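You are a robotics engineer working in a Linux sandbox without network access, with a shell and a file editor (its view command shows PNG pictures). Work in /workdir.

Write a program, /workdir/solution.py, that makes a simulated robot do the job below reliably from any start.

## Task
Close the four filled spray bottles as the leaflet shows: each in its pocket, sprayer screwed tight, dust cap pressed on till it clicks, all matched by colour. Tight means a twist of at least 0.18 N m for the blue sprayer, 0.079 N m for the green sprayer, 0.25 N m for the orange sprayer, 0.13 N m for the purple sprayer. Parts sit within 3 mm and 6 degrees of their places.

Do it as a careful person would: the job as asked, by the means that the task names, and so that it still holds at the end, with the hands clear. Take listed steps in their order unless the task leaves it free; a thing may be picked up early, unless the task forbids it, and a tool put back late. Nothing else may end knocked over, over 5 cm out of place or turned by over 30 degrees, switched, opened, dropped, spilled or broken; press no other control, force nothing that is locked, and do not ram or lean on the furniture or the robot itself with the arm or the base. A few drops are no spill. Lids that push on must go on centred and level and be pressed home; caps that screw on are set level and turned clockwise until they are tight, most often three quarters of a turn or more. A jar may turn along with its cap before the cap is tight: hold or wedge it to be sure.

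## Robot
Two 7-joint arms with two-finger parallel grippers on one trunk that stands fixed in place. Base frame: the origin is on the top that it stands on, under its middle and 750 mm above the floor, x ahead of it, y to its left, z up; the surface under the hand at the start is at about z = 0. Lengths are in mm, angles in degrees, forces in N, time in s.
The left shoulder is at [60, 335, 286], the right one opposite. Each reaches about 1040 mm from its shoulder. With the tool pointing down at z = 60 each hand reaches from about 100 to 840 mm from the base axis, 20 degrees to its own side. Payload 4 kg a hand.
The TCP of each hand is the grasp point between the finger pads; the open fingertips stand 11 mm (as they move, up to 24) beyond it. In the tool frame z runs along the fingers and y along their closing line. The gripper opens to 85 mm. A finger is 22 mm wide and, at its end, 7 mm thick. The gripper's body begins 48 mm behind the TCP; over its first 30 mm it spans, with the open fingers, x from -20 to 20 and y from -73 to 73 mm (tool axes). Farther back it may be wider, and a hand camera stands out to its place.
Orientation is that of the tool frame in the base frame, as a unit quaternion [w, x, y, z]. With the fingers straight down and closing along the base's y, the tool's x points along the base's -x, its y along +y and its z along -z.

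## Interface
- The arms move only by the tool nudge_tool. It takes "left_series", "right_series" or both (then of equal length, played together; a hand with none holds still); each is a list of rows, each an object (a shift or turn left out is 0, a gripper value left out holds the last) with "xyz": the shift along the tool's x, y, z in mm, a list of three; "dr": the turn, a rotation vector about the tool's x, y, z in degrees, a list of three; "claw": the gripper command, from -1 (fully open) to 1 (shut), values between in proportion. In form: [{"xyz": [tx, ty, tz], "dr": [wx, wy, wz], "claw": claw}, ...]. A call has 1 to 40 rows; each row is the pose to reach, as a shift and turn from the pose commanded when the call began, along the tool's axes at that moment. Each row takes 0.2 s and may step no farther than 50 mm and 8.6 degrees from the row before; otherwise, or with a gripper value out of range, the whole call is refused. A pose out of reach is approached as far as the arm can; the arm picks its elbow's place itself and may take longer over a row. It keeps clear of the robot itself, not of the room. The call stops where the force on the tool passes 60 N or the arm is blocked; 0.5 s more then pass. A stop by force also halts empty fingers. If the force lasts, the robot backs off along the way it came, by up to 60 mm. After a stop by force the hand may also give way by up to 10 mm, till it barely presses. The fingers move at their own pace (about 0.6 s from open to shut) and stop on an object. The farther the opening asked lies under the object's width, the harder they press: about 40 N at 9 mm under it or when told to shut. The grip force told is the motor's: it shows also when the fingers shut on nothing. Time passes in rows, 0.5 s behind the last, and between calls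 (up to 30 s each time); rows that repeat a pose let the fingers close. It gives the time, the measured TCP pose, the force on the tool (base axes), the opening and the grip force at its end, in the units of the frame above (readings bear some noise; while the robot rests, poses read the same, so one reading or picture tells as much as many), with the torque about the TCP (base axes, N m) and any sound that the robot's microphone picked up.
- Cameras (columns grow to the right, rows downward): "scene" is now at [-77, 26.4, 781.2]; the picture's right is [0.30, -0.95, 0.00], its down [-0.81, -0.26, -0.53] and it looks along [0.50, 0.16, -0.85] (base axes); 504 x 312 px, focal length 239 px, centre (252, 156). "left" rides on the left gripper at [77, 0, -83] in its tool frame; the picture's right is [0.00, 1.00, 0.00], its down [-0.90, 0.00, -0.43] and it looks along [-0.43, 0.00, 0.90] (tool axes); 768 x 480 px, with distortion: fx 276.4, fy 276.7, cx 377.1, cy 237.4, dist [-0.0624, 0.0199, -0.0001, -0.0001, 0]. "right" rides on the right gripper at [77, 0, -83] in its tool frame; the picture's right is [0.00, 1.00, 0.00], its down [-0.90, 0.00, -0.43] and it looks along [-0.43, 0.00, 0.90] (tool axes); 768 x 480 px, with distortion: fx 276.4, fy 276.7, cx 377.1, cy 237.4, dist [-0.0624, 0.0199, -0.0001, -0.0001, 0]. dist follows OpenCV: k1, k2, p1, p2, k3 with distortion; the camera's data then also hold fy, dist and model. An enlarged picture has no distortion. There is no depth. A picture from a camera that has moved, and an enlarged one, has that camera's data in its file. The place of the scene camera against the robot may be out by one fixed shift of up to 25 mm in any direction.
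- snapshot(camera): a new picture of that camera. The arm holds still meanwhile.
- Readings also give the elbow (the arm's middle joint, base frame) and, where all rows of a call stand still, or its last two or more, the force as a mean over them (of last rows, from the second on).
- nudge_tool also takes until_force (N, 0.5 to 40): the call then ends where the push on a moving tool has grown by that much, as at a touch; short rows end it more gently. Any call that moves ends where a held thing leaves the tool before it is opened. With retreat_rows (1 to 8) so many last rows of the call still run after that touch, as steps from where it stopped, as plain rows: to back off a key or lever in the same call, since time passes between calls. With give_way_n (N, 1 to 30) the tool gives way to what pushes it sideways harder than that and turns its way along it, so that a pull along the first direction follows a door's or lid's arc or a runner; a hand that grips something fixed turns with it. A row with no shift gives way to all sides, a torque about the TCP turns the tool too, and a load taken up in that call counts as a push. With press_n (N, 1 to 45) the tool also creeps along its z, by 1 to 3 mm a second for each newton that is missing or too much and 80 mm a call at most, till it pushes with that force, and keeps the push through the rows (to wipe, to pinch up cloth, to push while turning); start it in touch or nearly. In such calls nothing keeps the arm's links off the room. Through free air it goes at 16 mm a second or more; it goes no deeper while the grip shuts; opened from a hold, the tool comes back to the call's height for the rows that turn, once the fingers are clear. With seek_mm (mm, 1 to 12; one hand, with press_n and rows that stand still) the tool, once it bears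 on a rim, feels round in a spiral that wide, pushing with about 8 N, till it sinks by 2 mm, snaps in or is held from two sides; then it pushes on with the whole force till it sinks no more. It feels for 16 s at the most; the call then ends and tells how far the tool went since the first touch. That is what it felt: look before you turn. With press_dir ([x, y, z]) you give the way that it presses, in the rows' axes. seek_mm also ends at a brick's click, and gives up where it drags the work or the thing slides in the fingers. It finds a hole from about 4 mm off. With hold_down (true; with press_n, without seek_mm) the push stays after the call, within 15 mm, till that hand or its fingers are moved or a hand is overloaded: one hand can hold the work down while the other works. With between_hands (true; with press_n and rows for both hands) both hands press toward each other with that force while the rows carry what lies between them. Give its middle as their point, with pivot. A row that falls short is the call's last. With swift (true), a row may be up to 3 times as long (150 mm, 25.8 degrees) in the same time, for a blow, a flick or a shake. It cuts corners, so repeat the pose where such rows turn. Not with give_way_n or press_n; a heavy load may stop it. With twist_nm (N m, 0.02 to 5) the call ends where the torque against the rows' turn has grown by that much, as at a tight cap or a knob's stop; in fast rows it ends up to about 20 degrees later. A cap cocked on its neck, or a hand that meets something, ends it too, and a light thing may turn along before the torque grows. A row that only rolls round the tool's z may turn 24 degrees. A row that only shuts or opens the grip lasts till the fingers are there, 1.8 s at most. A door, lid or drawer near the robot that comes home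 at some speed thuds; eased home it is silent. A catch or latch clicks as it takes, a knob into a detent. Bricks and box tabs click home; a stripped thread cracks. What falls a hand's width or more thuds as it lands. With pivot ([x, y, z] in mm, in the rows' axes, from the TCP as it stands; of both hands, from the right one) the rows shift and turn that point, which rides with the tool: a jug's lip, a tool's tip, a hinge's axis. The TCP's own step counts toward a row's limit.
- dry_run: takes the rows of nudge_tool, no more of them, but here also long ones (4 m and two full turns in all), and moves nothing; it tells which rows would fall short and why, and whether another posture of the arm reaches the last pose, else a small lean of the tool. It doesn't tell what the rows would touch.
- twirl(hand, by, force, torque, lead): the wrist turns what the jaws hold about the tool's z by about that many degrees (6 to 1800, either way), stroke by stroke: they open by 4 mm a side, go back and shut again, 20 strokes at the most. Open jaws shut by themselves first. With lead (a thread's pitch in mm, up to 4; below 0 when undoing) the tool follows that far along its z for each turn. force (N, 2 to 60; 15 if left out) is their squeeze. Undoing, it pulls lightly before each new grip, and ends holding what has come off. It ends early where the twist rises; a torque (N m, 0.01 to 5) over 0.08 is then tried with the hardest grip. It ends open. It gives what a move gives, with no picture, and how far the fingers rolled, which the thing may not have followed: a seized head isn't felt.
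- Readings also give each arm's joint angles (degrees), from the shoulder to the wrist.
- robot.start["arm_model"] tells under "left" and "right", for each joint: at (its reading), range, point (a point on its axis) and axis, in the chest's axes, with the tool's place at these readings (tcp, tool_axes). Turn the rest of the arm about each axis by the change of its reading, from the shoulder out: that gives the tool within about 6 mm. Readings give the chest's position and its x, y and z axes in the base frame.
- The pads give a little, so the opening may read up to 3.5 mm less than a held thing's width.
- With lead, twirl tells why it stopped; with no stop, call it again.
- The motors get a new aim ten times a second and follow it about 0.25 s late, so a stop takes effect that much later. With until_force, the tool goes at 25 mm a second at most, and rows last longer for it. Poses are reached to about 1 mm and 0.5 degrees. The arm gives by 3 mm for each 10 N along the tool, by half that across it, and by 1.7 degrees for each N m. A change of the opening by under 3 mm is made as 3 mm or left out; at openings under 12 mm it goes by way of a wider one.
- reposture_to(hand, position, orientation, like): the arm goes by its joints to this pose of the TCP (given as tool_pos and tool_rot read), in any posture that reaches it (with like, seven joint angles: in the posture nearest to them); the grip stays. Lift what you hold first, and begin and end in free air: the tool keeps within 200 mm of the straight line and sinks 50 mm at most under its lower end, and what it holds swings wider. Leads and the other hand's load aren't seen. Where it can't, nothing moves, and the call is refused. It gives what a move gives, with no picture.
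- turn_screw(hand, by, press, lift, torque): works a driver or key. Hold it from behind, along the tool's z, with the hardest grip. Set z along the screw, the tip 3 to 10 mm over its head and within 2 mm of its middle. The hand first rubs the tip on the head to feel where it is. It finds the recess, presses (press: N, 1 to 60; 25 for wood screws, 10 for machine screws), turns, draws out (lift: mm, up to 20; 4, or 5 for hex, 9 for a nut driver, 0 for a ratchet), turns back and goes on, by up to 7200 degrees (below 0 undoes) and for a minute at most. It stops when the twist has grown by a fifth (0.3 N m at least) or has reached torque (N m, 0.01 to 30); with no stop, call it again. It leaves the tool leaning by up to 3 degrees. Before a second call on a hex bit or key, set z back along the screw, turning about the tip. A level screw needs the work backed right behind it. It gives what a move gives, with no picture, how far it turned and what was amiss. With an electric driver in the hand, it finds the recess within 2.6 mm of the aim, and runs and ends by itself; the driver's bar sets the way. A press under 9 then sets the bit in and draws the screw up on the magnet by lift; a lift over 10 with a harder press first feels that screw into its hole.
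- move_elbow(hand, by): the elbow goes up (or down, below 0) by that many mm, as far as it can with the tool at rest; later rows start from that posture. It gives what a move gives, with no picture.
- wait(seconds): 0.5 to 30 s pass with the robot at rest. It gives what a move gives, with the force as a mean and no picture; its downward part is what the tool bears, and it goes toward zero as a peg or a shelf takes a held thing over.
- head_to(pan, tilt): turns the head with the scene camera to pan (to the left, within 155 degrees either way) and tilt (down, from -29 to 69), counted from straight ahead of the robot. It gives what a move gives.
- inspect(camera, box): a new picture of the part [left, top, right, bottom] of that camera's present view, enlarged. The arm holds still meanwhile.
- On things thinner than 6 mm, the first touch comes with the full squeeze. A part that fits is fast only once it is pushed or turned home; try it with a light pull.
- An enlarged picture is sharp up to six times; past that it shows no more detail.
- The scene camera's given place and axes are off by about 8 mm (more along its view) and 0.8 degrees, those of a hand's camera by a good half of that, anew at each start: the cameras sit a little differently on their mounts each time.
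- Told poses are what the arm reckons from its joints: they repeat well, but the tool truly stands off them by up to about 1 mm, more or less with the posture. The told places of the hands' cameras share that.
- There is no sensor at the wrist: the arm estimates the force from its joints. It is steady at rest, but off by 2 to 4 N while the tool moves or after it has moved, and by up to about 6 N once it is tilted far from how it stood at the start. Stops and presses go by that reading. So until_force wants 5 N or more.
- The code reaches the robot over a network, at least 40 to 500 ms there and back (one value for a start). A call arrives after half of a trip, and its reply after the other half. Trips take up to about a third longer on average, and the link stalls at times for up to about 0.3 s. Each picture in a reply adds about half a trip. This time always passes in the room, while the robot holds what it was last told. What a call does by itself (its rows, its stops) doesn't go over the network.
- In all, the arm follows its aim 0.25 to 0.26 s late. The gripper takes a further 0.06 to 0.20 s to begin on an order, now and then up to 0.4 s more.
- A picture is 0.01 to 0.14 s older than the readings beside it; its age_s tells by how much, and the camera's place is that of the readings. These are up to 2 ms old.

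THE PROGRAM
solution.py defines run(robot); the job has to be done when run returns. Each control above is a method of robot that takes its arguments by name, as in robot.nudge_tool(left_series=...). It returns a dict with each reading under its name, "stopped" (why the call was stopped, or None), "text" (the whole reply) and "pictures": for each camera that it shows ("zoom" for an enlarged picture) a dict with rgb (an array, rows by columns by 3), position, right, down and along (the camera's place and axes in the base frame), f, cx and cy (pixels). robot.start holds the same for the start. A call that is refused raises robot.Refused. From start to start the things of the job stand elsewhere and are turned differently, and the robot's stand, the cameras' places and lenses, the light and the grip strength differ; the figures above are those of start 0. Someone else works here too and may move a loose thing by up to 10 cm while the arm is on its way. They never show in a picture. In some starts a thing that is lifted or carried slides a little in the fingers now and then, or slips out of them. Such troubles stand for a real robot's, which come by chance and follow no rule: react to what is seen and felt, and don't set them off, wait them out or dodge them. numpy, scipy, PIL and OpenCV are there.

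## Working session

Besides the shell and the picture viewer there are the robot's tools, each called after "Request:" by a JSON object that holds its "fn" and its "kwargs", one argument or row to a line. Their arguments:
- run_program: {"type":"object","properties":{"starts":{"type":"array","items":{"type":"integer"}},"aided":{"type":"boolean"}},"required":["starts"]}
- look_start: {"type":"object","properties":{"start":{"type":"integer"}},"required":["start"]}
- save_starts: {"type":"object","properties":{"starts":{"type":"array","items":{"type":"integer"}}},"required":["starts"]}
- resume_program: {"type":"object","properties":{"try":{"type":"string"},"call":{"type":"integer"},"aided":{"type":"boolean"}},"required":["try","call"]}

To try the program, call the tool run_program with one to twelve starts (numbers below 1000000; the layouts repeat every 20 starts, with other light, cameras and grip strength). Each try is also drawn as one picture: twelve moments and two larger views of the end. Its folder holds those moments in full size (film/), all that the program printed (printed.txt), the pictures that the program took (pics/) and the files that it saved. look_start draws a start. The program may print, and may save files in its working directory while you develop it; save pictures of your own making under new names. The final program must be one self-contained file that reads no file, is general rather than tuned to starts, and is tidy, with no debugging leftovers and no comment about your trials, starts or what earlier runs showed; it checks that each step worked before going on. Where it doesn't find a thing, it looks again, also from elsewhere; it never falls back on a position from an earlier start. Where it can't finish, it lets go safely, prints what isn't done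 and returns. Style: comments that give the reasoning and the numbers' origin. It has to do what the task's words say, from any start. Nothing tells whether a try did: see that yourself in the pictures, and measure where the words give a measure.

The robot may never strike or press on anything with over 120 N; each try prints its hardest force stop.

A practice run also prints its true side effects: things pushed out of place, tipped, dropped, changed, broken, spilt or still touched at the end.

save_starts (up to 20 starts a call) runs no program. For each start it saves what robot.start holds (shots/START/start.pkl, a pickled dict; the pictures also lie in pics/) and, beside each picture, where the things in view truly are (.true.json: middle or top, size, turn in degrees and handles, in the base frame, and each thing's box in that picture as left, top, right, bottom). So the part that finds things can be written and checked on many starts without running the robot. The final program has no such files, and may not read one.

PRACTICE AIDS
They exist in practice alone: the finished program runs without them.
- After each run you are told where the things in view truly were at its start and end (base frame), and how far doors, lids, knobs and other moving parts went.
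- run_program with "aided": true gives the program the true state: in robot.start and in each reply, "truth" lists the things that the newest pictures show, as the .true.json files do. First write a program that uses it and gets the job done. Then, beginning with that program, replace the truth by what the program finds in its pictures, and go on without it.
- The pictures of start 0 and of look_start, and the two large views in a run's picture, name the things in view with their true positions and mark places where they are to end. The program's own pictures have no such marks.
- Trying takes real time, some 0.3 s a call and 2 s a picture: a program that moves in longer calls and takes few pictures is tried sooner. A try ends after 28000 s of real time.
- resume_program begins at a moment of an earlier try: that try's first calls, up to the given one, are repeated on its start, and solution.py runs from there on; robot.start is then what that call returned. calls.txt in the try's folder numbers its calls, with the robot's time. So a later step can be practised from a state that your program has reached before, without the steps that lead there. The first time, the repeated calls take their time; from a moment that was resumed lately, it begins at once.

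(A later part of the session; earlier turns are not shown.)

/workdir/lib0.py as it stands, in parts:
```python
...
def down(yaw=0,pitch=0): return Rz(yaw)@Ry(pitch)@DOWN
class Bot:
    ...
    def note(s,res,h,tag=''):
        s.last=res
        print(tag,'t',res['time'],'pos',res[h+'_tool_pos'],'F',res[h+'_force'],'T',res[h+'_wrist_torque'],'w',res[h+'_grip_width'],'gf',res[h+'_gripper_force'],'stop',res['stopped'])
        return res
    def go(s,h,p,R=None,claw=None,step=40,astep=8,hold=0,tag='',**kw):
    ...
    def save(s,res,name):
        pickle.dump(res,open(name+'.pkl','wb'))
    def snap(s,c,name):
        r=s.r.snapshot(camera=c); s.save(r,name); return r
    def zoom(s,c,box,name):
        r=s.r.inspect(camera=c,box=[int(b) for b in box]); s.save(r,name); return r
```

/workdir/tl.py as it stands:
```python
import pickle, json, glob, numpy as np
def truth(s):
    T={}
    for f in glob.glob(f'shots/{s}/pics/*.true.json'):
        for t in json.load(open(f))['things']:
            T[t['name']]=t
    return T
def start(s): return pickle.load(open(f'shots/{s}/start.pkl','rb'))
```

View /workdir/pics/a.png

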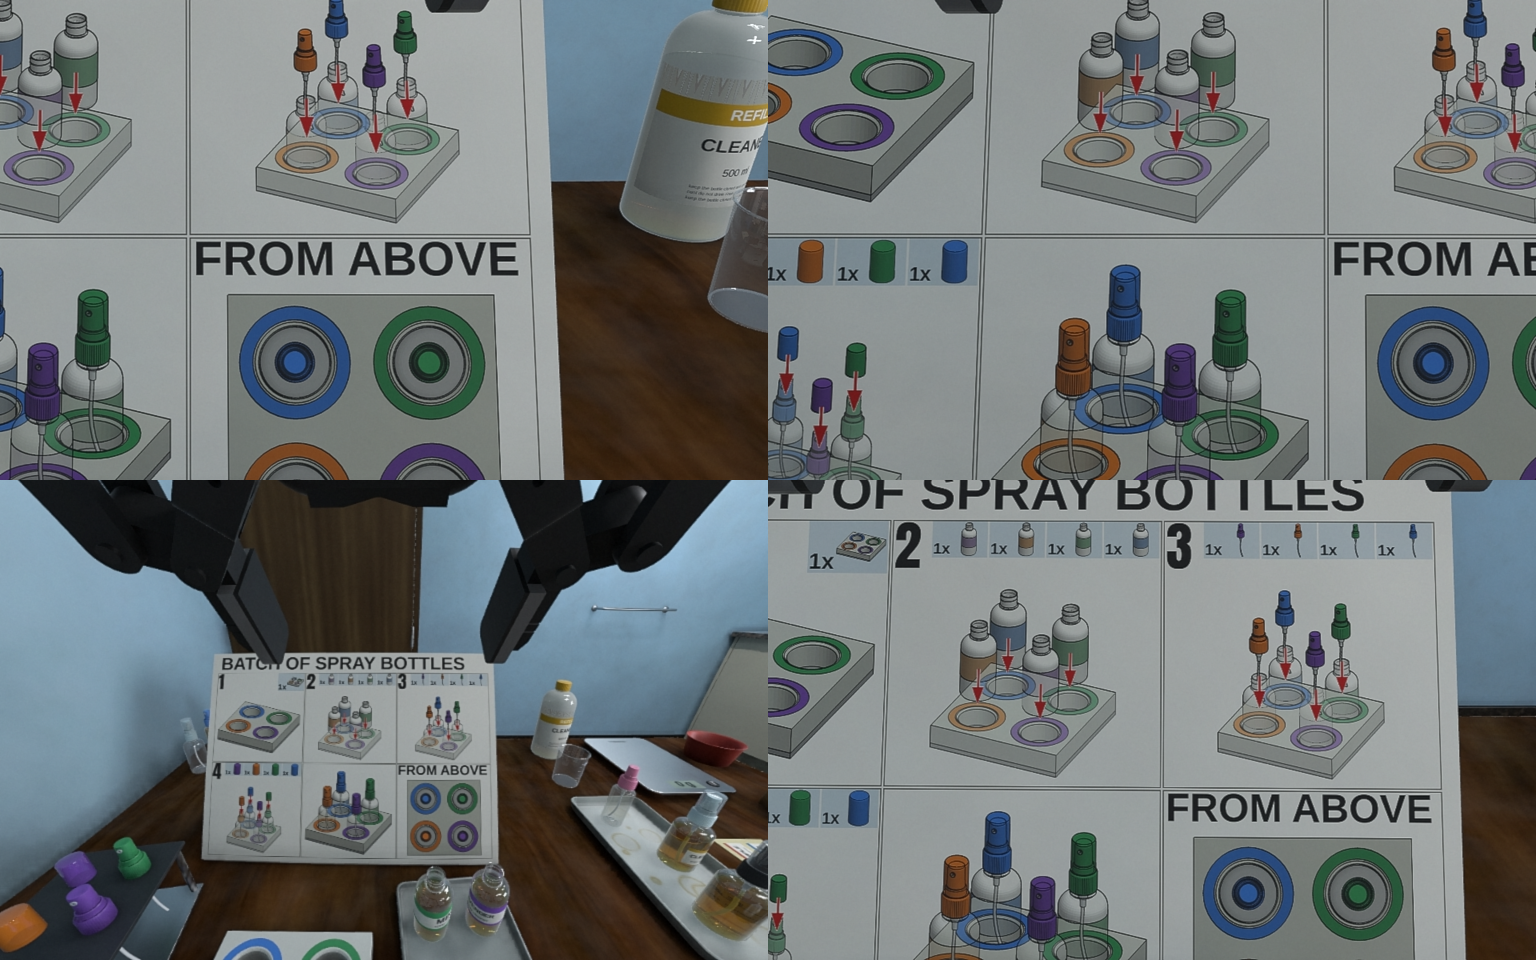

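View /workdir/pics/b.png

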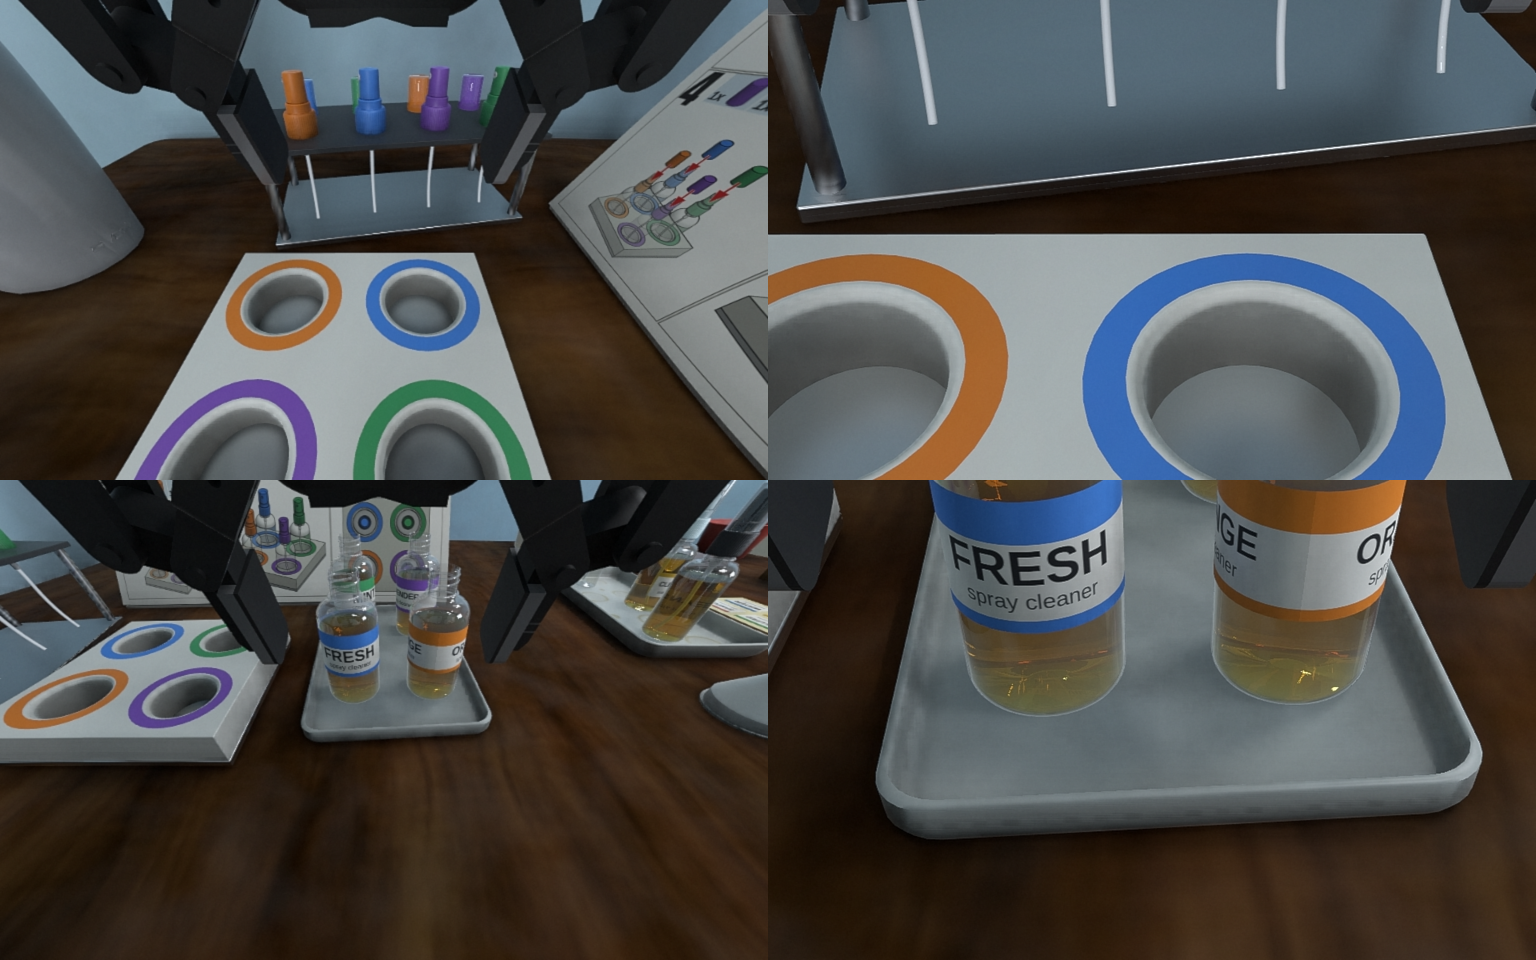

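```bash
cd /workdir; cat > m1.py <<'E'
import pickle,numpy as np,cv2
from scipy.optimize import least_squares
from lib0 import *
from PIL import Image
def L(f):
    r=pickle.load(open(f,'rb')); return list(r['pictures'].values())[0]
class Cam:
    def __init__(s,p,x=np.zeros(6)):
        s.rgb=p['rgb']; R=np.array([p['right'],p['down'],p['along']]).T
        u,_,vt=np.linalg.svd(R);R=u@vt
        s.c=np.array(p['position'])+R@x[:3]; s.R=R@Rot.from_rotvec(x[3:],degrees=True).as_matrix()
        s.K=np.array([[p['f'],0,p['cx']],[0,p.get('fy',p['f']),p['cy']],[0,0,1.]]); s.d=np.array(p.get('dist',np.zeros(5)),float)
    def rays(s,uv):
        n=cv2.undistortPointsIter(np.array(uv,float).reshape(-1,1,2),s.K,s.d,None,None,(3,30,1e-9)).reshape(-1,2)
        return np.c_[n,np.ones(len(n))]@s.R.T
    def plane(s,uv,z):
        r=s.rays(uv); return s.c+r*((z-s.c[2])/r[:,2])[:,None]
    def proj(s,P):
        q=(np.array(P,float).reshape(-1,3)-s.c)@s.R
        return cv2.projectPoints(q,np.zeros(3),np.zeros(3),s.K,s.d)[0].reshape(-1,2)
HUE={'blue':(100,114),'green':(62,85),'orange':(8,17),'purple':(124,140)}
def ringpts(p):
    hsv=cv2.cvtColor(p['rgb'],cv2.COLOR_RGB2HSV); out={}
    for c,(a,b) in HUE.items():
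        m=((hsv[...,0]>=a)&(hsv[...,0]<=b)&(hsv[...,1]>85)&(hsv[...,2]>85)).astype(np.uint8)
        cs,h=cv2.findContours(m,cv2.RETR_CCOMP,cv2.CHAIN_APPROX_NONE)
        for k,cn in enumerate(cs):
            if h[0][k][3]<0 and h[0][k][2]>=0 and len(cn)>60:
                P=Cam(p).plane(cn[:,0],30); ce=P.mean(0); r=np.linalg.norm(P-ce,axis=1)
                if 27<r.mean()<35 and r.std()<2.5 and ce[0]<380:
                    inn=max([cs[j] for j in range(len(cs)) if h[0][j][3]==k],key=len)
                    out[c]=(cn[:,0].astype(float),inn[:,0].astype(float))
    return out
if __name__=='__main__':
    fs=['runs/003_start0/%s.pkl'%n for n in 'cdegh']+['runs/004_start0/%s.pkl'%n for n in 'eg']
    obs=[(L(f),ringpts(L(f))) for f in fs]
    for f,(p,o) in zip(fs,obs): print(f,list(o),p['f'],p['cx'],p['cy'])
    cols=list(HUE)
    def res(x):
        out=[]
        for p,o in obs:
            c=Cam(p,x[:6])
            for k,(a,b) in o.items():
                ce=x[9+2*cols.index(k):][:2]
                for pts,r in ((a,x[7]),(b,x[8])):
                    out.append(np.linalg.norm(c.plane(pts[::3],x[6])[:,:2]-ce,axis=1)-r)
        return np.concatenate(out)
    s=least_squares(res,np.r_[np.zeros(6),30,31,23,337,255,337,185,267,255,267,185],loss='soft_l1',f_scale=.5)
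    print(s.x.round(2),res(s.x).std())
    np.save('calib0.npy',s.x[:6])
E
python3 m1.py
```

```text
runs/003_start0/c.pkl ['blue', 'green'] 276.4 377.1 237.4
runs/003_start0/d.pkl ['blue', 'green'] 453.7 378.7 373.9
runs/003_start0/e.pkl ['blue', 'green', 'orange', 'purple'] 276.4 377.1 237.4
runs/003_start0/g.pkl ['blue', 'green', 'orange', 'purple'] 276.4 377.1 237.4
runs/003_start0/h.pkl ['blue', 'green', 'orange', 'purple'] 538.2 377.9 356.3
runs/004_start0/e.pkl ['blue', 'orange'] 276.4 377.1 237.4
runs/004_start0/g.pkl ['blue', 'orange', 'purple'] 276.4 377.1 237.4
[-1.8000e+00 -2.5600e+00 -1.1500e+00  2.2000e-01 -4.1000e-01  3.8000e-01
  3.0540e+01  3.0440e+01  2.3930e+01  3.3957e+02  2.5843e+02  3.3946e+02
  1.8338e+02  2.6449e+02  2.5849e+02  2.6434e+02  1.8344e+02] 0.3882828819616435
```

```bash
cd /workdir; python3 -c "
import pickle
for f in ['runs/004_start0/e.pkl','runs/004_start0/g.pkl','runs/003_start0/k.pkl','runs/003_start0/i.pkl']:
    r=pickle.load(open(f,'rb')); print(r.keys()); print(r['text'])
"
```

```text
dict_keys(['stopped', 'text', 'taken', 'truth', 'pictures'])
taken
dict_keys(['stopped', 'text', 'taken', 'truth', 'pictures'])
taken
dict_keys(['stopped', 'text', 'taken', 'truth', 'pictures'])
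taken
dict_keys(['stopped', 'text', 'taken', 'truth', 'pictures'])
taken
```

View /workdir/runs/004_start0/film.png

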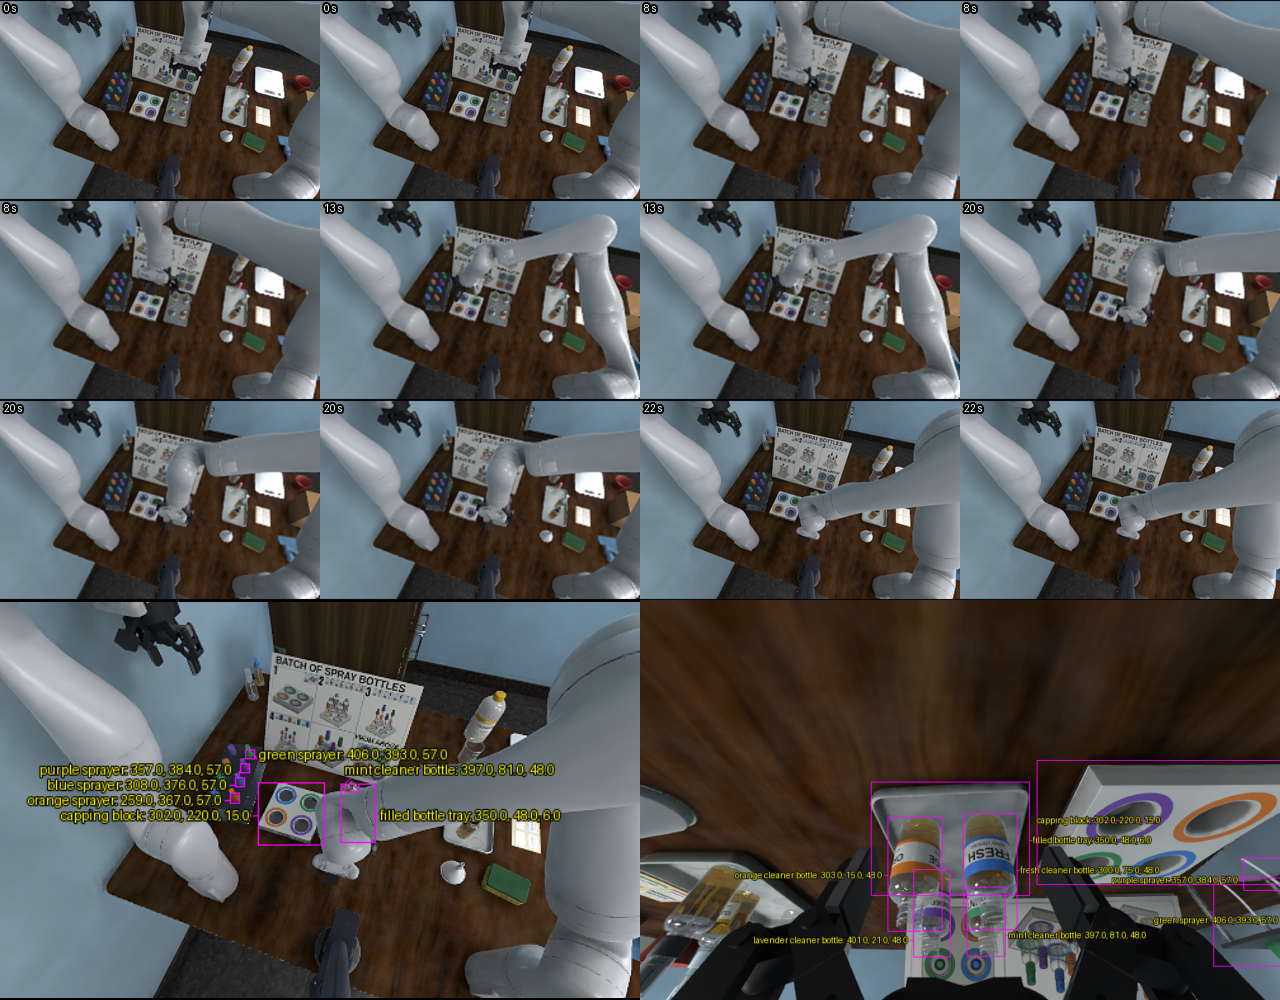

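```bash
cd /workdir; cat > lay.py <<'E'
from m1 import *
from tl import *
import json
lay={}
for s in range(20):
    d=start(s);T=truth(s)
    p=d['pictures']['scene']; c=Cam(p)
    im=cv2.resize(p['rgb'],None,fx=3,fy=3,interpolation=cv2.INTER_CUBIC)
    # top view at z=30
    X,Y=np.meshgrid(np.arange(100,480,1.),np.arange(50,400,1.),indexing='ij')
    uv=c.proj(np.c_[X.ravel(),Y.ravel(),np.full(X.size,30)]).reshape(X.shape+(2,)).astype(np.float32)
    top=cv2.remap(p['rgb'],uv[...,0],uv[...,1],cv2.INTER_LINEAR).astype(np.float32)
    g=top/ (top.sum(2,keepdims=True)+30)
    sc={'blue':g[...,2]-g[...,0],'green':g[...,1]-np.maximum(g[...,0],g[...,2]),'orange':(g[...,0]-g[...,2])*(top.max(2)>110),'purple':np.minimum(g[...,0],g[...,2])-g[...,1]}
    k=np.zeros((81,81),np.float32); yy,xx=np.mgrid[-40:41,-40:41]; r=np.hypot(xx,yy)
    k[(r>23)&(r<31)]=1;k/=k.sum(); k2=(((r>33)&(r<37))|(r<20)).astype(np.float32);k-=k2/k2.sum()
    ce={}
    for n,v in sc.items():
        f=cv2.filter2D(v,-1,k); i,j=np.unravel_index(f.argmax(),f.shape); ce[n]=np.array([X[i,j],Y[i,j]])
    m=np.mean(list(ce.values()),0); dx=ce['blue']+ce['green']-ce['orange']-ce['purple']
    S={n:np.array(T[n+' sprayer']['centre'][:2]) for n in HUE if n+' sprayer' in T}
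    idx={'orange':0,'blue':1,'purple':2,'green':3}
    n0=list(S)[0]; yaw=T[n0+' sprayer']['yaw']+90; u=np.array([np.cos(np.radians(yaw)),np.sin(np.radians(yaw))]); v=np.array([-u[1],u[0]])
    rack=np.mean([S[n]-(idx[n]-1.5)*50*u+25*v for n in S],0)
    B=[T[n+' cleaner bottle']['centre'][:2] for n in ('fresh','mint','orange','lavender')]
    lay[s]=dict(block=m.tolist(),byaw=float(np.degrees(np.arctan2(dx[1],dx[0]))),rack=rack.tolist(),ryaw=yaw,bottles=B)
    P=np.array(list(ce.values())); RP=np.array([rack+(i-1.5)*50*u+j*25*v for i in range(4) for j in (-1,1)])
    dl=lambda P:np.linalg.norm(P-[60,335],axis=1); dr=lambda P:np.linalg.norm(P-[60,-335],axis=1)
    print(s,'block',m.round(),round(lay[s]['byaw']),'rack',rack.round(),yaw,'tray',np.mean(B,0).round(),'| pockets L',dl(P).min().round(),dl(P).max().round(),'R',dr(P).max().round(),'| rack L',dl(RP).min().round(),'R',dr(RP).min().round(),dr(RP).max().round())
json.dump(lay,open('lay.json','w'))
E
python3 lay.py
```

```text
0 block [312. 232.] 0 rack [328. 405.] 10.0 tray [350.  48.] | pockets L 224.0 323.0 R 672.0 | rack L 201.0 R 730.0 847.0
1 block [220. 262.] -37 rack [279. 473.] -12.0 tray [308.  82.] | pockets L 77.0 276.0 R 663.0 | rack L 191.0 R 811.0 869.0
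2 block [272. 340.] 88 rack [337. 416.] 7.0 tray [384.  36.] | pockets L 203.0 238.0 R 764.0 | rack L 211.0 R 746.0 859.0
3 block [188. 277.] 77 rack [229. 473.] 16.0 tray [256.  82.] | pockets L 93.0 231.0 R 704.0 | rack L 140.0 R 771.0 885.0
4 block [286. 242.] 37 rack [281. 486.] 6.0 tray [337.  88.] | pockets L 177.0 298.0 R 677.0 | rack L 191.0 R 803.0 903.0
5 block [292. 234.] 1 rack [335. 409.] 12.0 tray [348.  22.] | pockets L 206.0 302.0 R 663.0 | rack L 209.0 R 734.0 856.0
6 block [280. 256.] -52 rack [284. 435.] 14.0 tray [330.  59.] | pockets L 192.0 295.0 R 702.0 | rack L 167.0 R 744.0 862.0
7 block [301. 303.] 51 rack [326. 471.] 18.0 tray [375.  68.] | pockets L 215.0 291.0 R 745.0 | rack L 221.0 R 785.0 914.0
8 block [304. 273.] -22 rack [316. 472.] -9.0 tray [361.  99.] | pockets L 211.0 305.0 R 720.0 | rack L 217.0 R 813.0 885.0
9 block [302. 260.] 1 rack [325. 472.] -7.0 tray [382.  88.] | pockets L 207.0 302.0 R 693.0 | rack L 223.0 R 813.0 891.0
10 block [246. 232.] 0 rack [291. 439.] 3.0 tray [294.  50.] | pockets L 163.0 265.0 R 645.0 | rack L 174.0 R 762.0 859.0
11 block [318. 265.] -92 rack [304. 401.] 4.0 tray [376.  38.] | pockets L 203.0 343.0 R 808.0 | rack L 174.0 R 726.0 829.0
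12 block [306. 173.] 1 rack [338. 444.] -3.0 tray [353.  34.] | pockets L 217.0 347.0 R 637.0 | rack L 220.0 R 784.0 875.0
13 block [396. 198.] 0 rack [315. 473.] -7.0 tray [358. 105.] | pockets L 218.0 481.0 R 697.0 | rack L 215.0 R 812.0 888.0
14 block [188. 255.] 0 rack [222. 434.] -4.0 tray [278.  26.] | pockets L 99.0 204.0 R 651.0 | rack L 117.0 R 754.0 824.0
15 block [347. 255.] 101 rack [344. 400.] 5.0 tray [349.  25.] | pockets L 212.0 494.0 R 733.0 | rack L 214.0 R 735.0 845.0
16 block [310. 338.] -98 rack [258. 369.] -16.0 tray [330.   1.] | pockets L 211.0 311.0 R 761.0 | rack L 123.0 R 707.0 760.0
17 block [350. 186.] 179 rack [324. 431.] -5.0 tray [390.  41.] | pockets L 217.0 473.0 R 653.0 | rack L 202.0 R 771.0 855.0
18 block [237. 254.] 38 rack [215. 461.] 8.0 tray [281.  88.] | pockets L 125.0 252.0 R 673.0 | rack L 124.0 R 765.0 861.0
19 block [322. 352.] 99 rack [290. 394.] -1.0 tray [299.  -8.] | pockets L 209.0 371.0 R 820.0 | rack L 159.0 R 723.0 813.0
```

```bash
cd /workdir; cat >> lib0.py <<'E'
def cl(w): return float(np.clip(1-2*w/85,-1,1))
def grip(b,h,w,tag='grip'):
    return b.note(b.r.nudge_tool(**{h+'_series':[{'claw':cl(w)}]}),h,tag)
def tr(res,*keys):
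    for t in res.get('truth',[]):
        if any(k in t['name'] for k in keys): print('   TRUE',{k:v for k,v in t.items() if k not in('box','size','handles','axis','moves','shut_open')})
E
cat lib0.py > solution.py; cat >> solution.py <<'E'
def run(robot):
    b=Bot(robot)
    b.go('right',[300,75,170],down(-86),claw=cl(60))
    b.go('right',[300,75,170],down(-86))
    b.snap('right','a0')
    b.go('right',[300,75,66],down(-86),step=20)
    b.snap('right','a1')
    grip(b,'right',30)
    b.snap('right','a2')
    b.go('right',[300,75,180],down(-86),step=20)
    b.go('right',[339.5,258.4,180],down(-45),step=25)
    b.go('right',[339.5,258.4,100],down(-45),step=20)
    b.go('right',[339.5,258.4,100],down(-45),step=20,hold=2)
    b.snap('right','a3')
    r=b.go('right',[339.5,258.4,60],down(-45),step=3,until_force=8); print(r['text'])
    grip(b,'right',52)
    b.go('right',[339.5,258.4,180],down(-45),step=20)
    r=b.snap('right','a4'); tr(r,'fresh','block')
    b.go('right',[250,100,200],down(0),claw=-1)
    b.go('left',[308,376,190],down(-80),claw=cl(40))
    b.go('left',[308,376,190],down(-80))
    b.snap('left','b0')
    b.go('left',[308,376,109],down(-80),step=15)
    b.snap('left','b1')
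    grip(b,'left',13)
    b.snap('left','b2')
    b.go('left',[308,376,220],down(-80),step=10)
    b.go('left',[339.5,258.4,220],down(-80),step=25)
    b.snap('left','b3')
    b.go('right',[260,150,200],down(0,-40))
    b.go('right',[260,140,170],down(30,-55))
    r=b.snap('right','b4'); tr(r,'fresh','blue')
    b.zoom('right',[280,80,600,280],'b5')
E
```

```text
(no output)
```

Request:
{"fn": "run_program", "kwargs": {
  "starts": [0],
  "aided": true
}}

```text
start 0: the program ran to its end; ended at 45 s after 31 calls; force stops 0; side effects: batch blue sprayer is still touched; picture: runs/005_start0/film.png
truly, at the start (base frame, mm): fresh cleaner bottle middle [300.0, 75.0, 48.0], turned 4.0 degrees; mint cleaner bottle middle [397.0, 81.0, 48.0], turned 44.0 degrees; orange cleaner bottle middle [303.0, 15.0, 48.0], turned 84.0 degrees; lavender cleaner bottle middle [401.0, 21.0, 48.0], turned 124.0 degrees; blue sprayer middle [308.0, 376.0, 57.0], turned -80.0 degrees; blue dust cap middle [250.0, 416.0, 96.0], turned 10.0 degrees; green sprayer middle [406.0, 393.0, 57.0], turned -80.0 degrees; green dust cap middle [299.0, 425.0, 96.0], turned 10.0 degrees; orange sprayer middle [259.0, 367.0, 57.0], turned -80.0 degrees; orange dust cap middle [348.0, 434.0, 96.0], turned 10.0 degrees; purple sprayer middle [357.0, 384.0, 57.0], turned -80.0 degrees; purple dust cap middle [397.0, 442.0, 96.0], turned 10.0 degrees; filled bottle tray middle [350.0, 48.0, 6.0], turned -86.0 degrees; green sprayer button middle [406.0, 393.0, 114.0], slid to -0.0 (shut 0.0, open 6.0); purple sprayer button middle [357.0, 384.0, 114.0], slid to -0.0 (shut 0.0, open 6.0); blue sprayer button middle [308.0, 376.0, 114.0], slid to -0.0 (shut 0.0, open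 6.0)
truly, at the end (base frame, mm): fresh cleaner bottle middle [339.0, 258.0, 52.0], turned 44.0 degrees; mint cleaner bottle middle [397.0, 81.0, 48.0], turned 44.0 degrees; orange cleaner bottle middle [303.0, 15.0, 48.0], turned 84.0 degrees; lavender cleaner bottle middle [401.0, 21.0, 48.0], turned 124.0 degrees; blue sprayer middle [340.0, 257.0, 169.0], turned -79.0 degrees; blue dust cap middle [250.0, 416.0, 96.0], turned 10.0 degrees; green sprayer middle [406.0, 393.0, 57.0], turned -80.0 degrees; green dust cap middle [299.0, 425.0, 96.0], turned 10.0 degrees; orange sprayer middle [259.0, 367.0, 57.0], turned -80.0 degrees; orange dust cap middle [348.0, 434.0, 96.0], turned 10.0 degrees; purple sprayer middle [357.0, 384.0, 57.0], turned -80.0 degrees; purple dust cap middle [397.0, 442.0, 96.0], turned 10.0 degrees; blue sprayer button middle [340.0, 258.0, 226.0], slid to -0.0 (shut 0.0, open 6.0); purple sprayer button middle [357.0, 384.0, 114.0], slid to -0.0 (shut 0.0, open 6.0); orange sprayer button middle [259.0, 367.0, 114.0], slid to -0.0 (shut 0.0, open 6.0); capping block middle [302.0, 220.0, 15.0], turned -90.0 degrees
truly, parts that move: green sprayer button slides from 0 (shut) to 6 (open) mm: -0 at the start, -0 to -0 on the way, -0 at the end; purple sprayer button slides from 0 (shut) to 6 (open) mm: -0 at the start, -0 to -0 on the way, -0 at the end; blue sprayer button slides from 0 (shut) to 6 (open) mm: -0 at the start, -0 to -0 on the way, -0 at the end; orange sprayer button slides from 0 (shut) to 6 (open) mm: -0 at the start, -0 to -0 on the way, -0 at the end
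st_torque: [-0.02, -0.03, 0.0]
left_grip_width: 85.3
left_gripper_force: 0.1
left_joint angles: [5.1, 7.3, 37.5, 88.3, -4.5, 85.9, -147.6]
left_elbow: [117.9, 332.1, 702.9]
right_tool_pos: [339.6, 258.4, 69.7]
right_tool_rot: [0.001, 0.384, 0.923, -0.002]
right_force: [-0.6, -1.6, 0.1]
right_wrist_torque: [0.17, -0.11, 0.13]
right_grip_width: 38.8
right_gripper_force: 35.4
right_joint angles: [67.5, 59.4, 7.8, 53.4, -7.0, 67.8, 73.9]
right_elbow: [203.2, 2.9, 499.0]
right joints allow a turn about the tool's z of: [270.0, -120.0]
chest position: [-0.1, -0.1, 285.8]
chest axes: [[1.0, 0.0, 0.0], [0.0, 1.0, 0.0], [0.0, 0.0, 1.0]]
head pan, tilt: [17.7, 58.3]
stopped in row 14 (right hand): the force on the tool changed by as much as was asked; the commanded pose now lies on the row's line, as far along as the tool got
grip t 21.5 pos [339.6, 258.4, 69.5] F [-0.7, -1.5, -0.3] T [0.16, -0.12, 0.13] w 52.0 gf 0.0 stop None
 t 23.5 pos [339.4, 257.8, 179.5] F [1.4, -1.7, -0.3] T [0.12, 0.42, 0.13] w 52.0 gf 0.0 stop None
   TRUE {'name': 'fresh cleaner bottle', 'centre': [339.0, 258.0, 52.0], 'yaw': 44.0, 'tilt': 0, 'foot_top_z': [8.0, 97.0]}
 t 26.0 pos [250.3, 100.2, 200.7] F [0.3, -1.4, 0.9] T [0.13, 0.35, 0.03] w 85.3 gf 0.0 stop None
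 t 28.9 pos [307.6, 375.8, 189.9] F [0.2, 1.6, 0.8] T [-0.22, 0.0, 0.25] w 40.1 gf 0.0 stop None
 t 29.9 pos [308.7, 376.7, 190.3] F [0.6, 1.6, 0.3] T [-0.14, 0.08, 0.2] w 40.1 gf 0.0 stop None
 t 32.2 pos [307.5, 375.7, 108.2] F [2.1, -0.1, -0.5] T [0.15, 0.35, 0.17] w 40.1 gf 0.1 stop None
grip t 34.3 pos [307.5, 375.7, 108.6] F [2.1, -0.1, -0.4] T [0.13, 0.36, 0.16] w 22.1 gf 35.3 stop None
 t 37.9 pos [308.1, 376.4, 220.7] F [-0.4, 1.2, -1.3] T [0.05, 0.0, -0.01] w 22.1 gf 35.6 stop None
 t 39.9 pos [339.7, 258.2, 220.2] F [1.5, 3.0, -1.7] T [-0.45, 0.33, -0.01] w 22.1 gf 35.7 stop None
 t 42.0 pos [259.8, 150.0, 200.3] F [-1.0, -1.6, 0.4] T [0.17, -0.06, 0.38] w 85.3 gf 0.1 stop None
 t 44.1 pos [260.2, 140.7, 169.7] F [-0.5, -0.7, 1.4] T [0.03, 0.09, 0.19] w 85.3 gf 0.0 stop None
   TRUE {'name': 'fresh cleaner bottle', 'centre': [339.0, 258.0, 52.0], 'yaw': 44.0, 'tilt': 0, 'foot_top_z': [8.0, 97.0]}
   TRUE {'name': 'blue sprayer', 'centre': [340.0, 257.0, 169.0], 'yaw': -79.0, 'tilt': 0, 'foot_top_z': [122.0, 216.0]}
   TRUE {'name': 'blue dust cap', 'centre': [250.0, 416.0, 96.0], 'yaw': 10.0, 'tilt': 0, 'foot_top_z': [82.0, 110.0]}
   TRUE {'name': 'blue sprayer button', 'centre': [340.0, 258.0, 226.0], 'now': -0.0}
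```

```bash
cd /workdir; cat > mont.py <<'E'
import sys,pickle,numpy as np,cv2
from PIL import Image
def L(f):
    if f.endswith('.png'): return np.array(Image.open(f).convert('RGB'))
    r=pickle.load(open(f+'.pkl','rb'))
    return (list(r['pictures'].values())[0] if 'pictures' in r else r)['rgb']
def mont(ims,cols=2,out='pics/m.png',size=(768,480)):
    ims=[cv2.resize(np.ascontiguousarray(i),size,interpolation=cv2.INTER_AREA) for i in ims]
    while len(ims)%cols: ims.append(ims[0]*0)
    Image.fromarray(np.vstack([np.hstack(ims[i:i+cols]) for i in range(0,len(ims),cols)])).save(out)
if __name__=='__main__':
    d=sys.argv[1]; ims=[L(d+'/'+n)[::-1,::-1] for n in sys.argv[2:]]
    mont(ims,2 if len(ims)<=4 else 3,size=(768,480) if len(ims)<=4 else (576,360))
E
head -12 runs/005_start0/printed.txt; python3 mont.py runs/005_start0 a1 a3 b1 b3 b4 b5
```

```text
 t 2.9 pos [300.3, 75.5, 170.1] F [1.9, -1.4, 1.0] T [0.17, 0.32, 0.1] w 59.8 gf 0.1 stop None
 t 3.9 pos [299.7, 74.6, 170.4] F [0.4, -1.2, 0.2] T [0.2, 0.22, 0.11] w 59.8 gf 0.1 stop None
 t 6.2 pos [299.3, 74.9, 64.9] F [0.3, -2.1, 1.6] T [0.44, 0.04, 0.13] w 59.8 gf 0.1 stop None
grip t 8.5 pos [299.4, 74.5, 65.6] F [0.5, -1.9, 1.3] T [0.39, 0.07, 0.18] w 38.8 gf 35.1 stop None
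 t 11.1 pos [300.0, 75.7, 180.1] F [1.2, 0.1, 0.4] T [0.07, 0.23, -0.02] w 38.8 gf 35.4 stop None
 t 13.5 pos [341.1, 258.3, 179.6] F [1.0, -0.3, 0.6] T [0.0, 0.08, 0.12] w 38.8 gf 35.4 stop None
 t 15.2 pos [338.7, 258.6, 100.2] F [-1.3, 0.4, -1.1] T [0.03, -0.01, 0.02] w 38.8 gf 35.1 stop None
 t 16.5 pos [339.9, 258.1, 99.6] F [-0.6, -0.5, -1.8] T [0.14, -0.07, 0.07] w 38.8 gf 35.1 stop None
 t 20.4 pos [339.6, 258.4, 69.7] F [-0.6, -1.6, 0.1] T [0.17, -0.11, 0.13] w 38.8 gf 35.4 stop stopped in row 14 (right hand): the force on the tool changed by as much as was asked; the commanded pose now lies on the row's line, as far along as the tool got
time: 20.4
left_tool_pos: [385.6, 494.1, 370.0]
left_tool_rot: [0.0, -0.001, 1.0, 0.0]
```

View /workdir/pics/m.png

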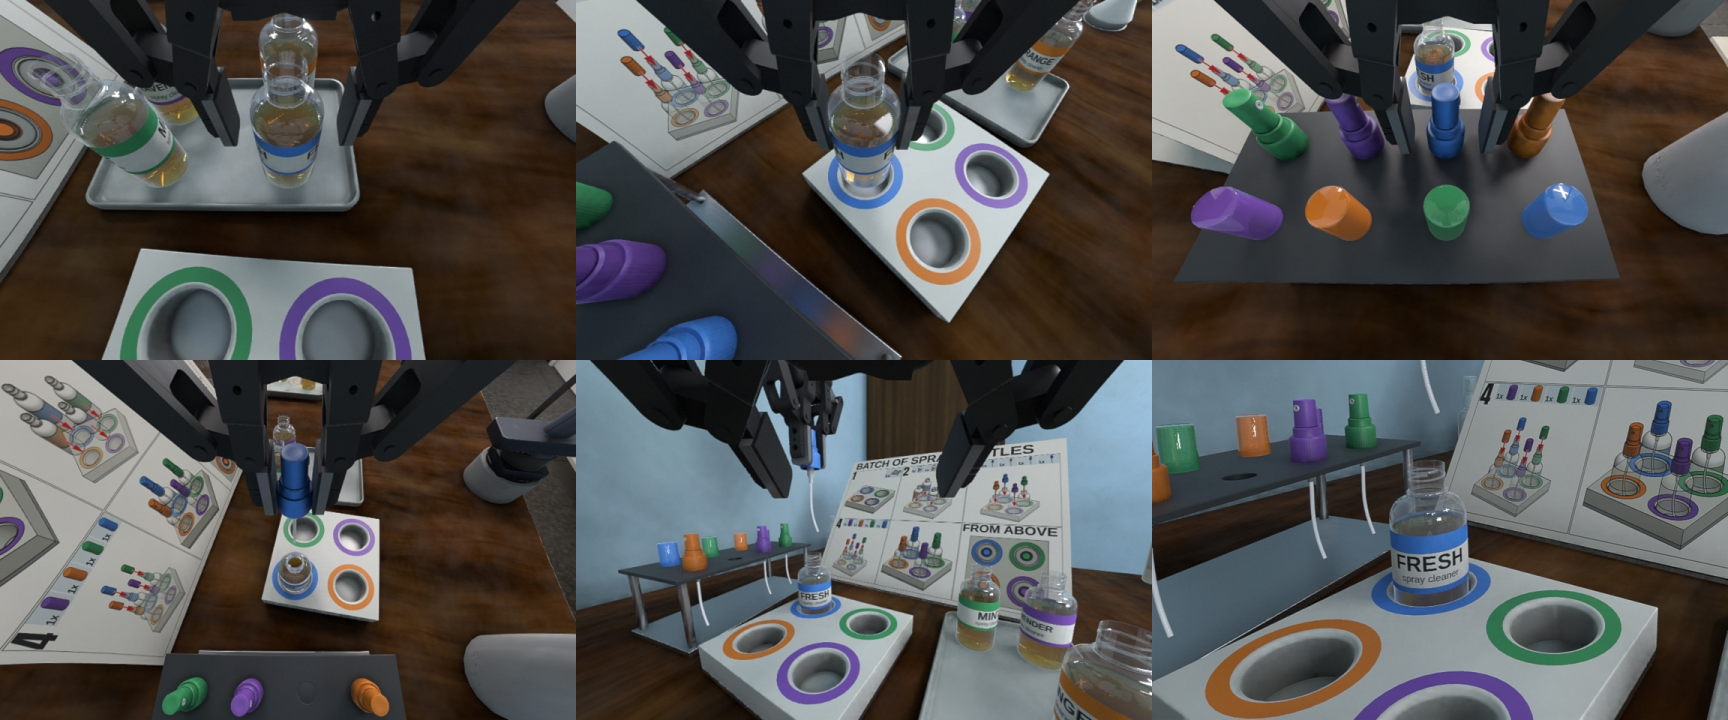

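```bash
cd /workdir; cat > m2.py <<'E'
from m1 import *
x=np.load('calib0.npy')
def ortho(p,ax,z0,z1,half=25,S=8,x=x):
    c=Cam(p,x); d=np.array(ax)-c.c[:2]; d/=np.linalg.norm(d); u=np.array([d[1],-d[0]])
    Z,U=np.meshgrid(np.arange(z1,z0,-1/S),np.arange(-half,half,1/S),indexing='ij')
    P=np.c_[ax[0]+U.ravel()*u[0],ax[1]+U.ravel()*u[1],Z.ravel()]
    uv=c.proj(P).reshape(Z.shape+(2,)).astype(np.float32)
    im=cv2.remap(p['rgb'],uv[...,0],uv[...,1],cv2.INTER_CUBIC)
    im=np.clip(im*1.5,0,255).astype(np.uint8)
    for z in range(int(np.ceil(z0/5)*5),int(z1),5):
        y=int((z1-z)*S); cv2.line(im,(0,y),(25,y),(255,255,0),1); cv2.putText(im,str(z),(27,y+4),0,.4,(255,255,0))
    for k in range(-20,21,5):
        xx=int((k+half)*S); cv2.line(im,(xx,0),(xx,15),(255,255,0),1); cv2.line(im,(xx,im.shape[0]-15),(xx,im.shape[0]),(255,255,0),1)
    print('elev',np.degrees(np.arctan2(c.c[2]-(z0+z1)/2,np.linalg.norm(c.c[:2]-ax))).round(),'u',u.round(2),'dist',np.linalg.norm(c.c[:2]-ax).round())
    return im
if __name__=='__main__':
    p=L('runs/005_start0/b5.pkl');p4=L('runs/005_start0/b4.pkl')
    ims=[ortho(p,[339.5,258.4],25,135),ortho(p,[357,384],25,135),ortho(p,[348,434],25,135),ortho(p4,[339.7,257.7],115,225)]
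    Image.fromarray(np.hstack(ims)).save('pics/m.png')
E
python3 m2.py
```

```text
elev 16.0 u [ 0.7  -0.71] dist 249.0
elev 11.0 u [ 0.84 -0.54] dist 358.0
elev 10.0 u [ 0.88 -0.47] dist 397.0
elev -4.0 u [ 0.7  -0.71] dist 249.0
```

View /workdir/pics/m.png

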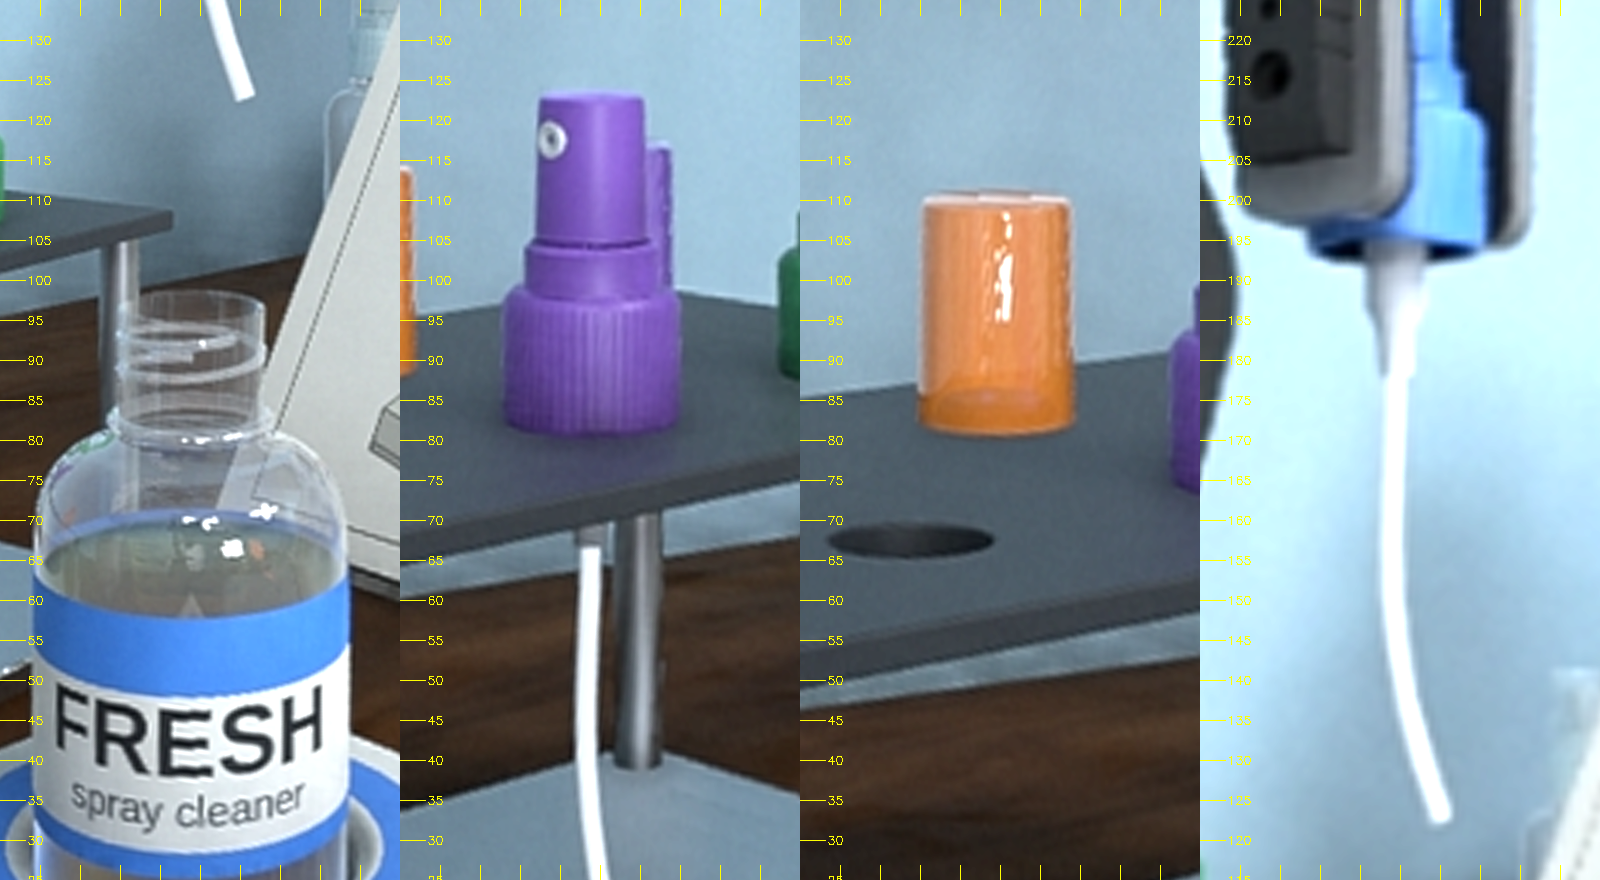

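```bash
cd /workdir; cat lib0.py > solution.py; cat >> solution.py <<'E'
def say(r):
    print('   TXT',[l for l in r['text'].split('\n') if not l.startswith(('left_','right_','chest','head','time'))])
def run(robot):
    b=Bot(robot)
    b.last=robot.wait(seconds=0.5)
    b.go('left',[338.3,265.3,205],down(-80),hold=2)
    b.go('left',[338.3,265.3,175],down(-80),step=5)
    b.zoom('right',[330,130,530,280],'c0')
    b.go('left',[339.5,258.4,145],down(-80),step=5,hold=2)
    r=b.zoom('right',[330,130,530,280],'c1');tr(r,'fresh','blue sprayer')
    r=b.go('left',[339.5,258.4,105],down(-80),step=2,until_force=6); say(r)
    r=b.zoom('right',[330,130,530,280],'c2');tr(r,'fresh','blue sprayer')
    for k in range(4):
        r=b.note(robot.twirl(hand='left',by=180,force=15,torque=0.2,lead=3),'left','twirl'); say(r); print(r['left_joint angles'])
        r=b.zoom('right',[330,130,530,280],'d%d'%k);tr(r,'fresh','blue sprayer')
E
```

```text
(no output)
```

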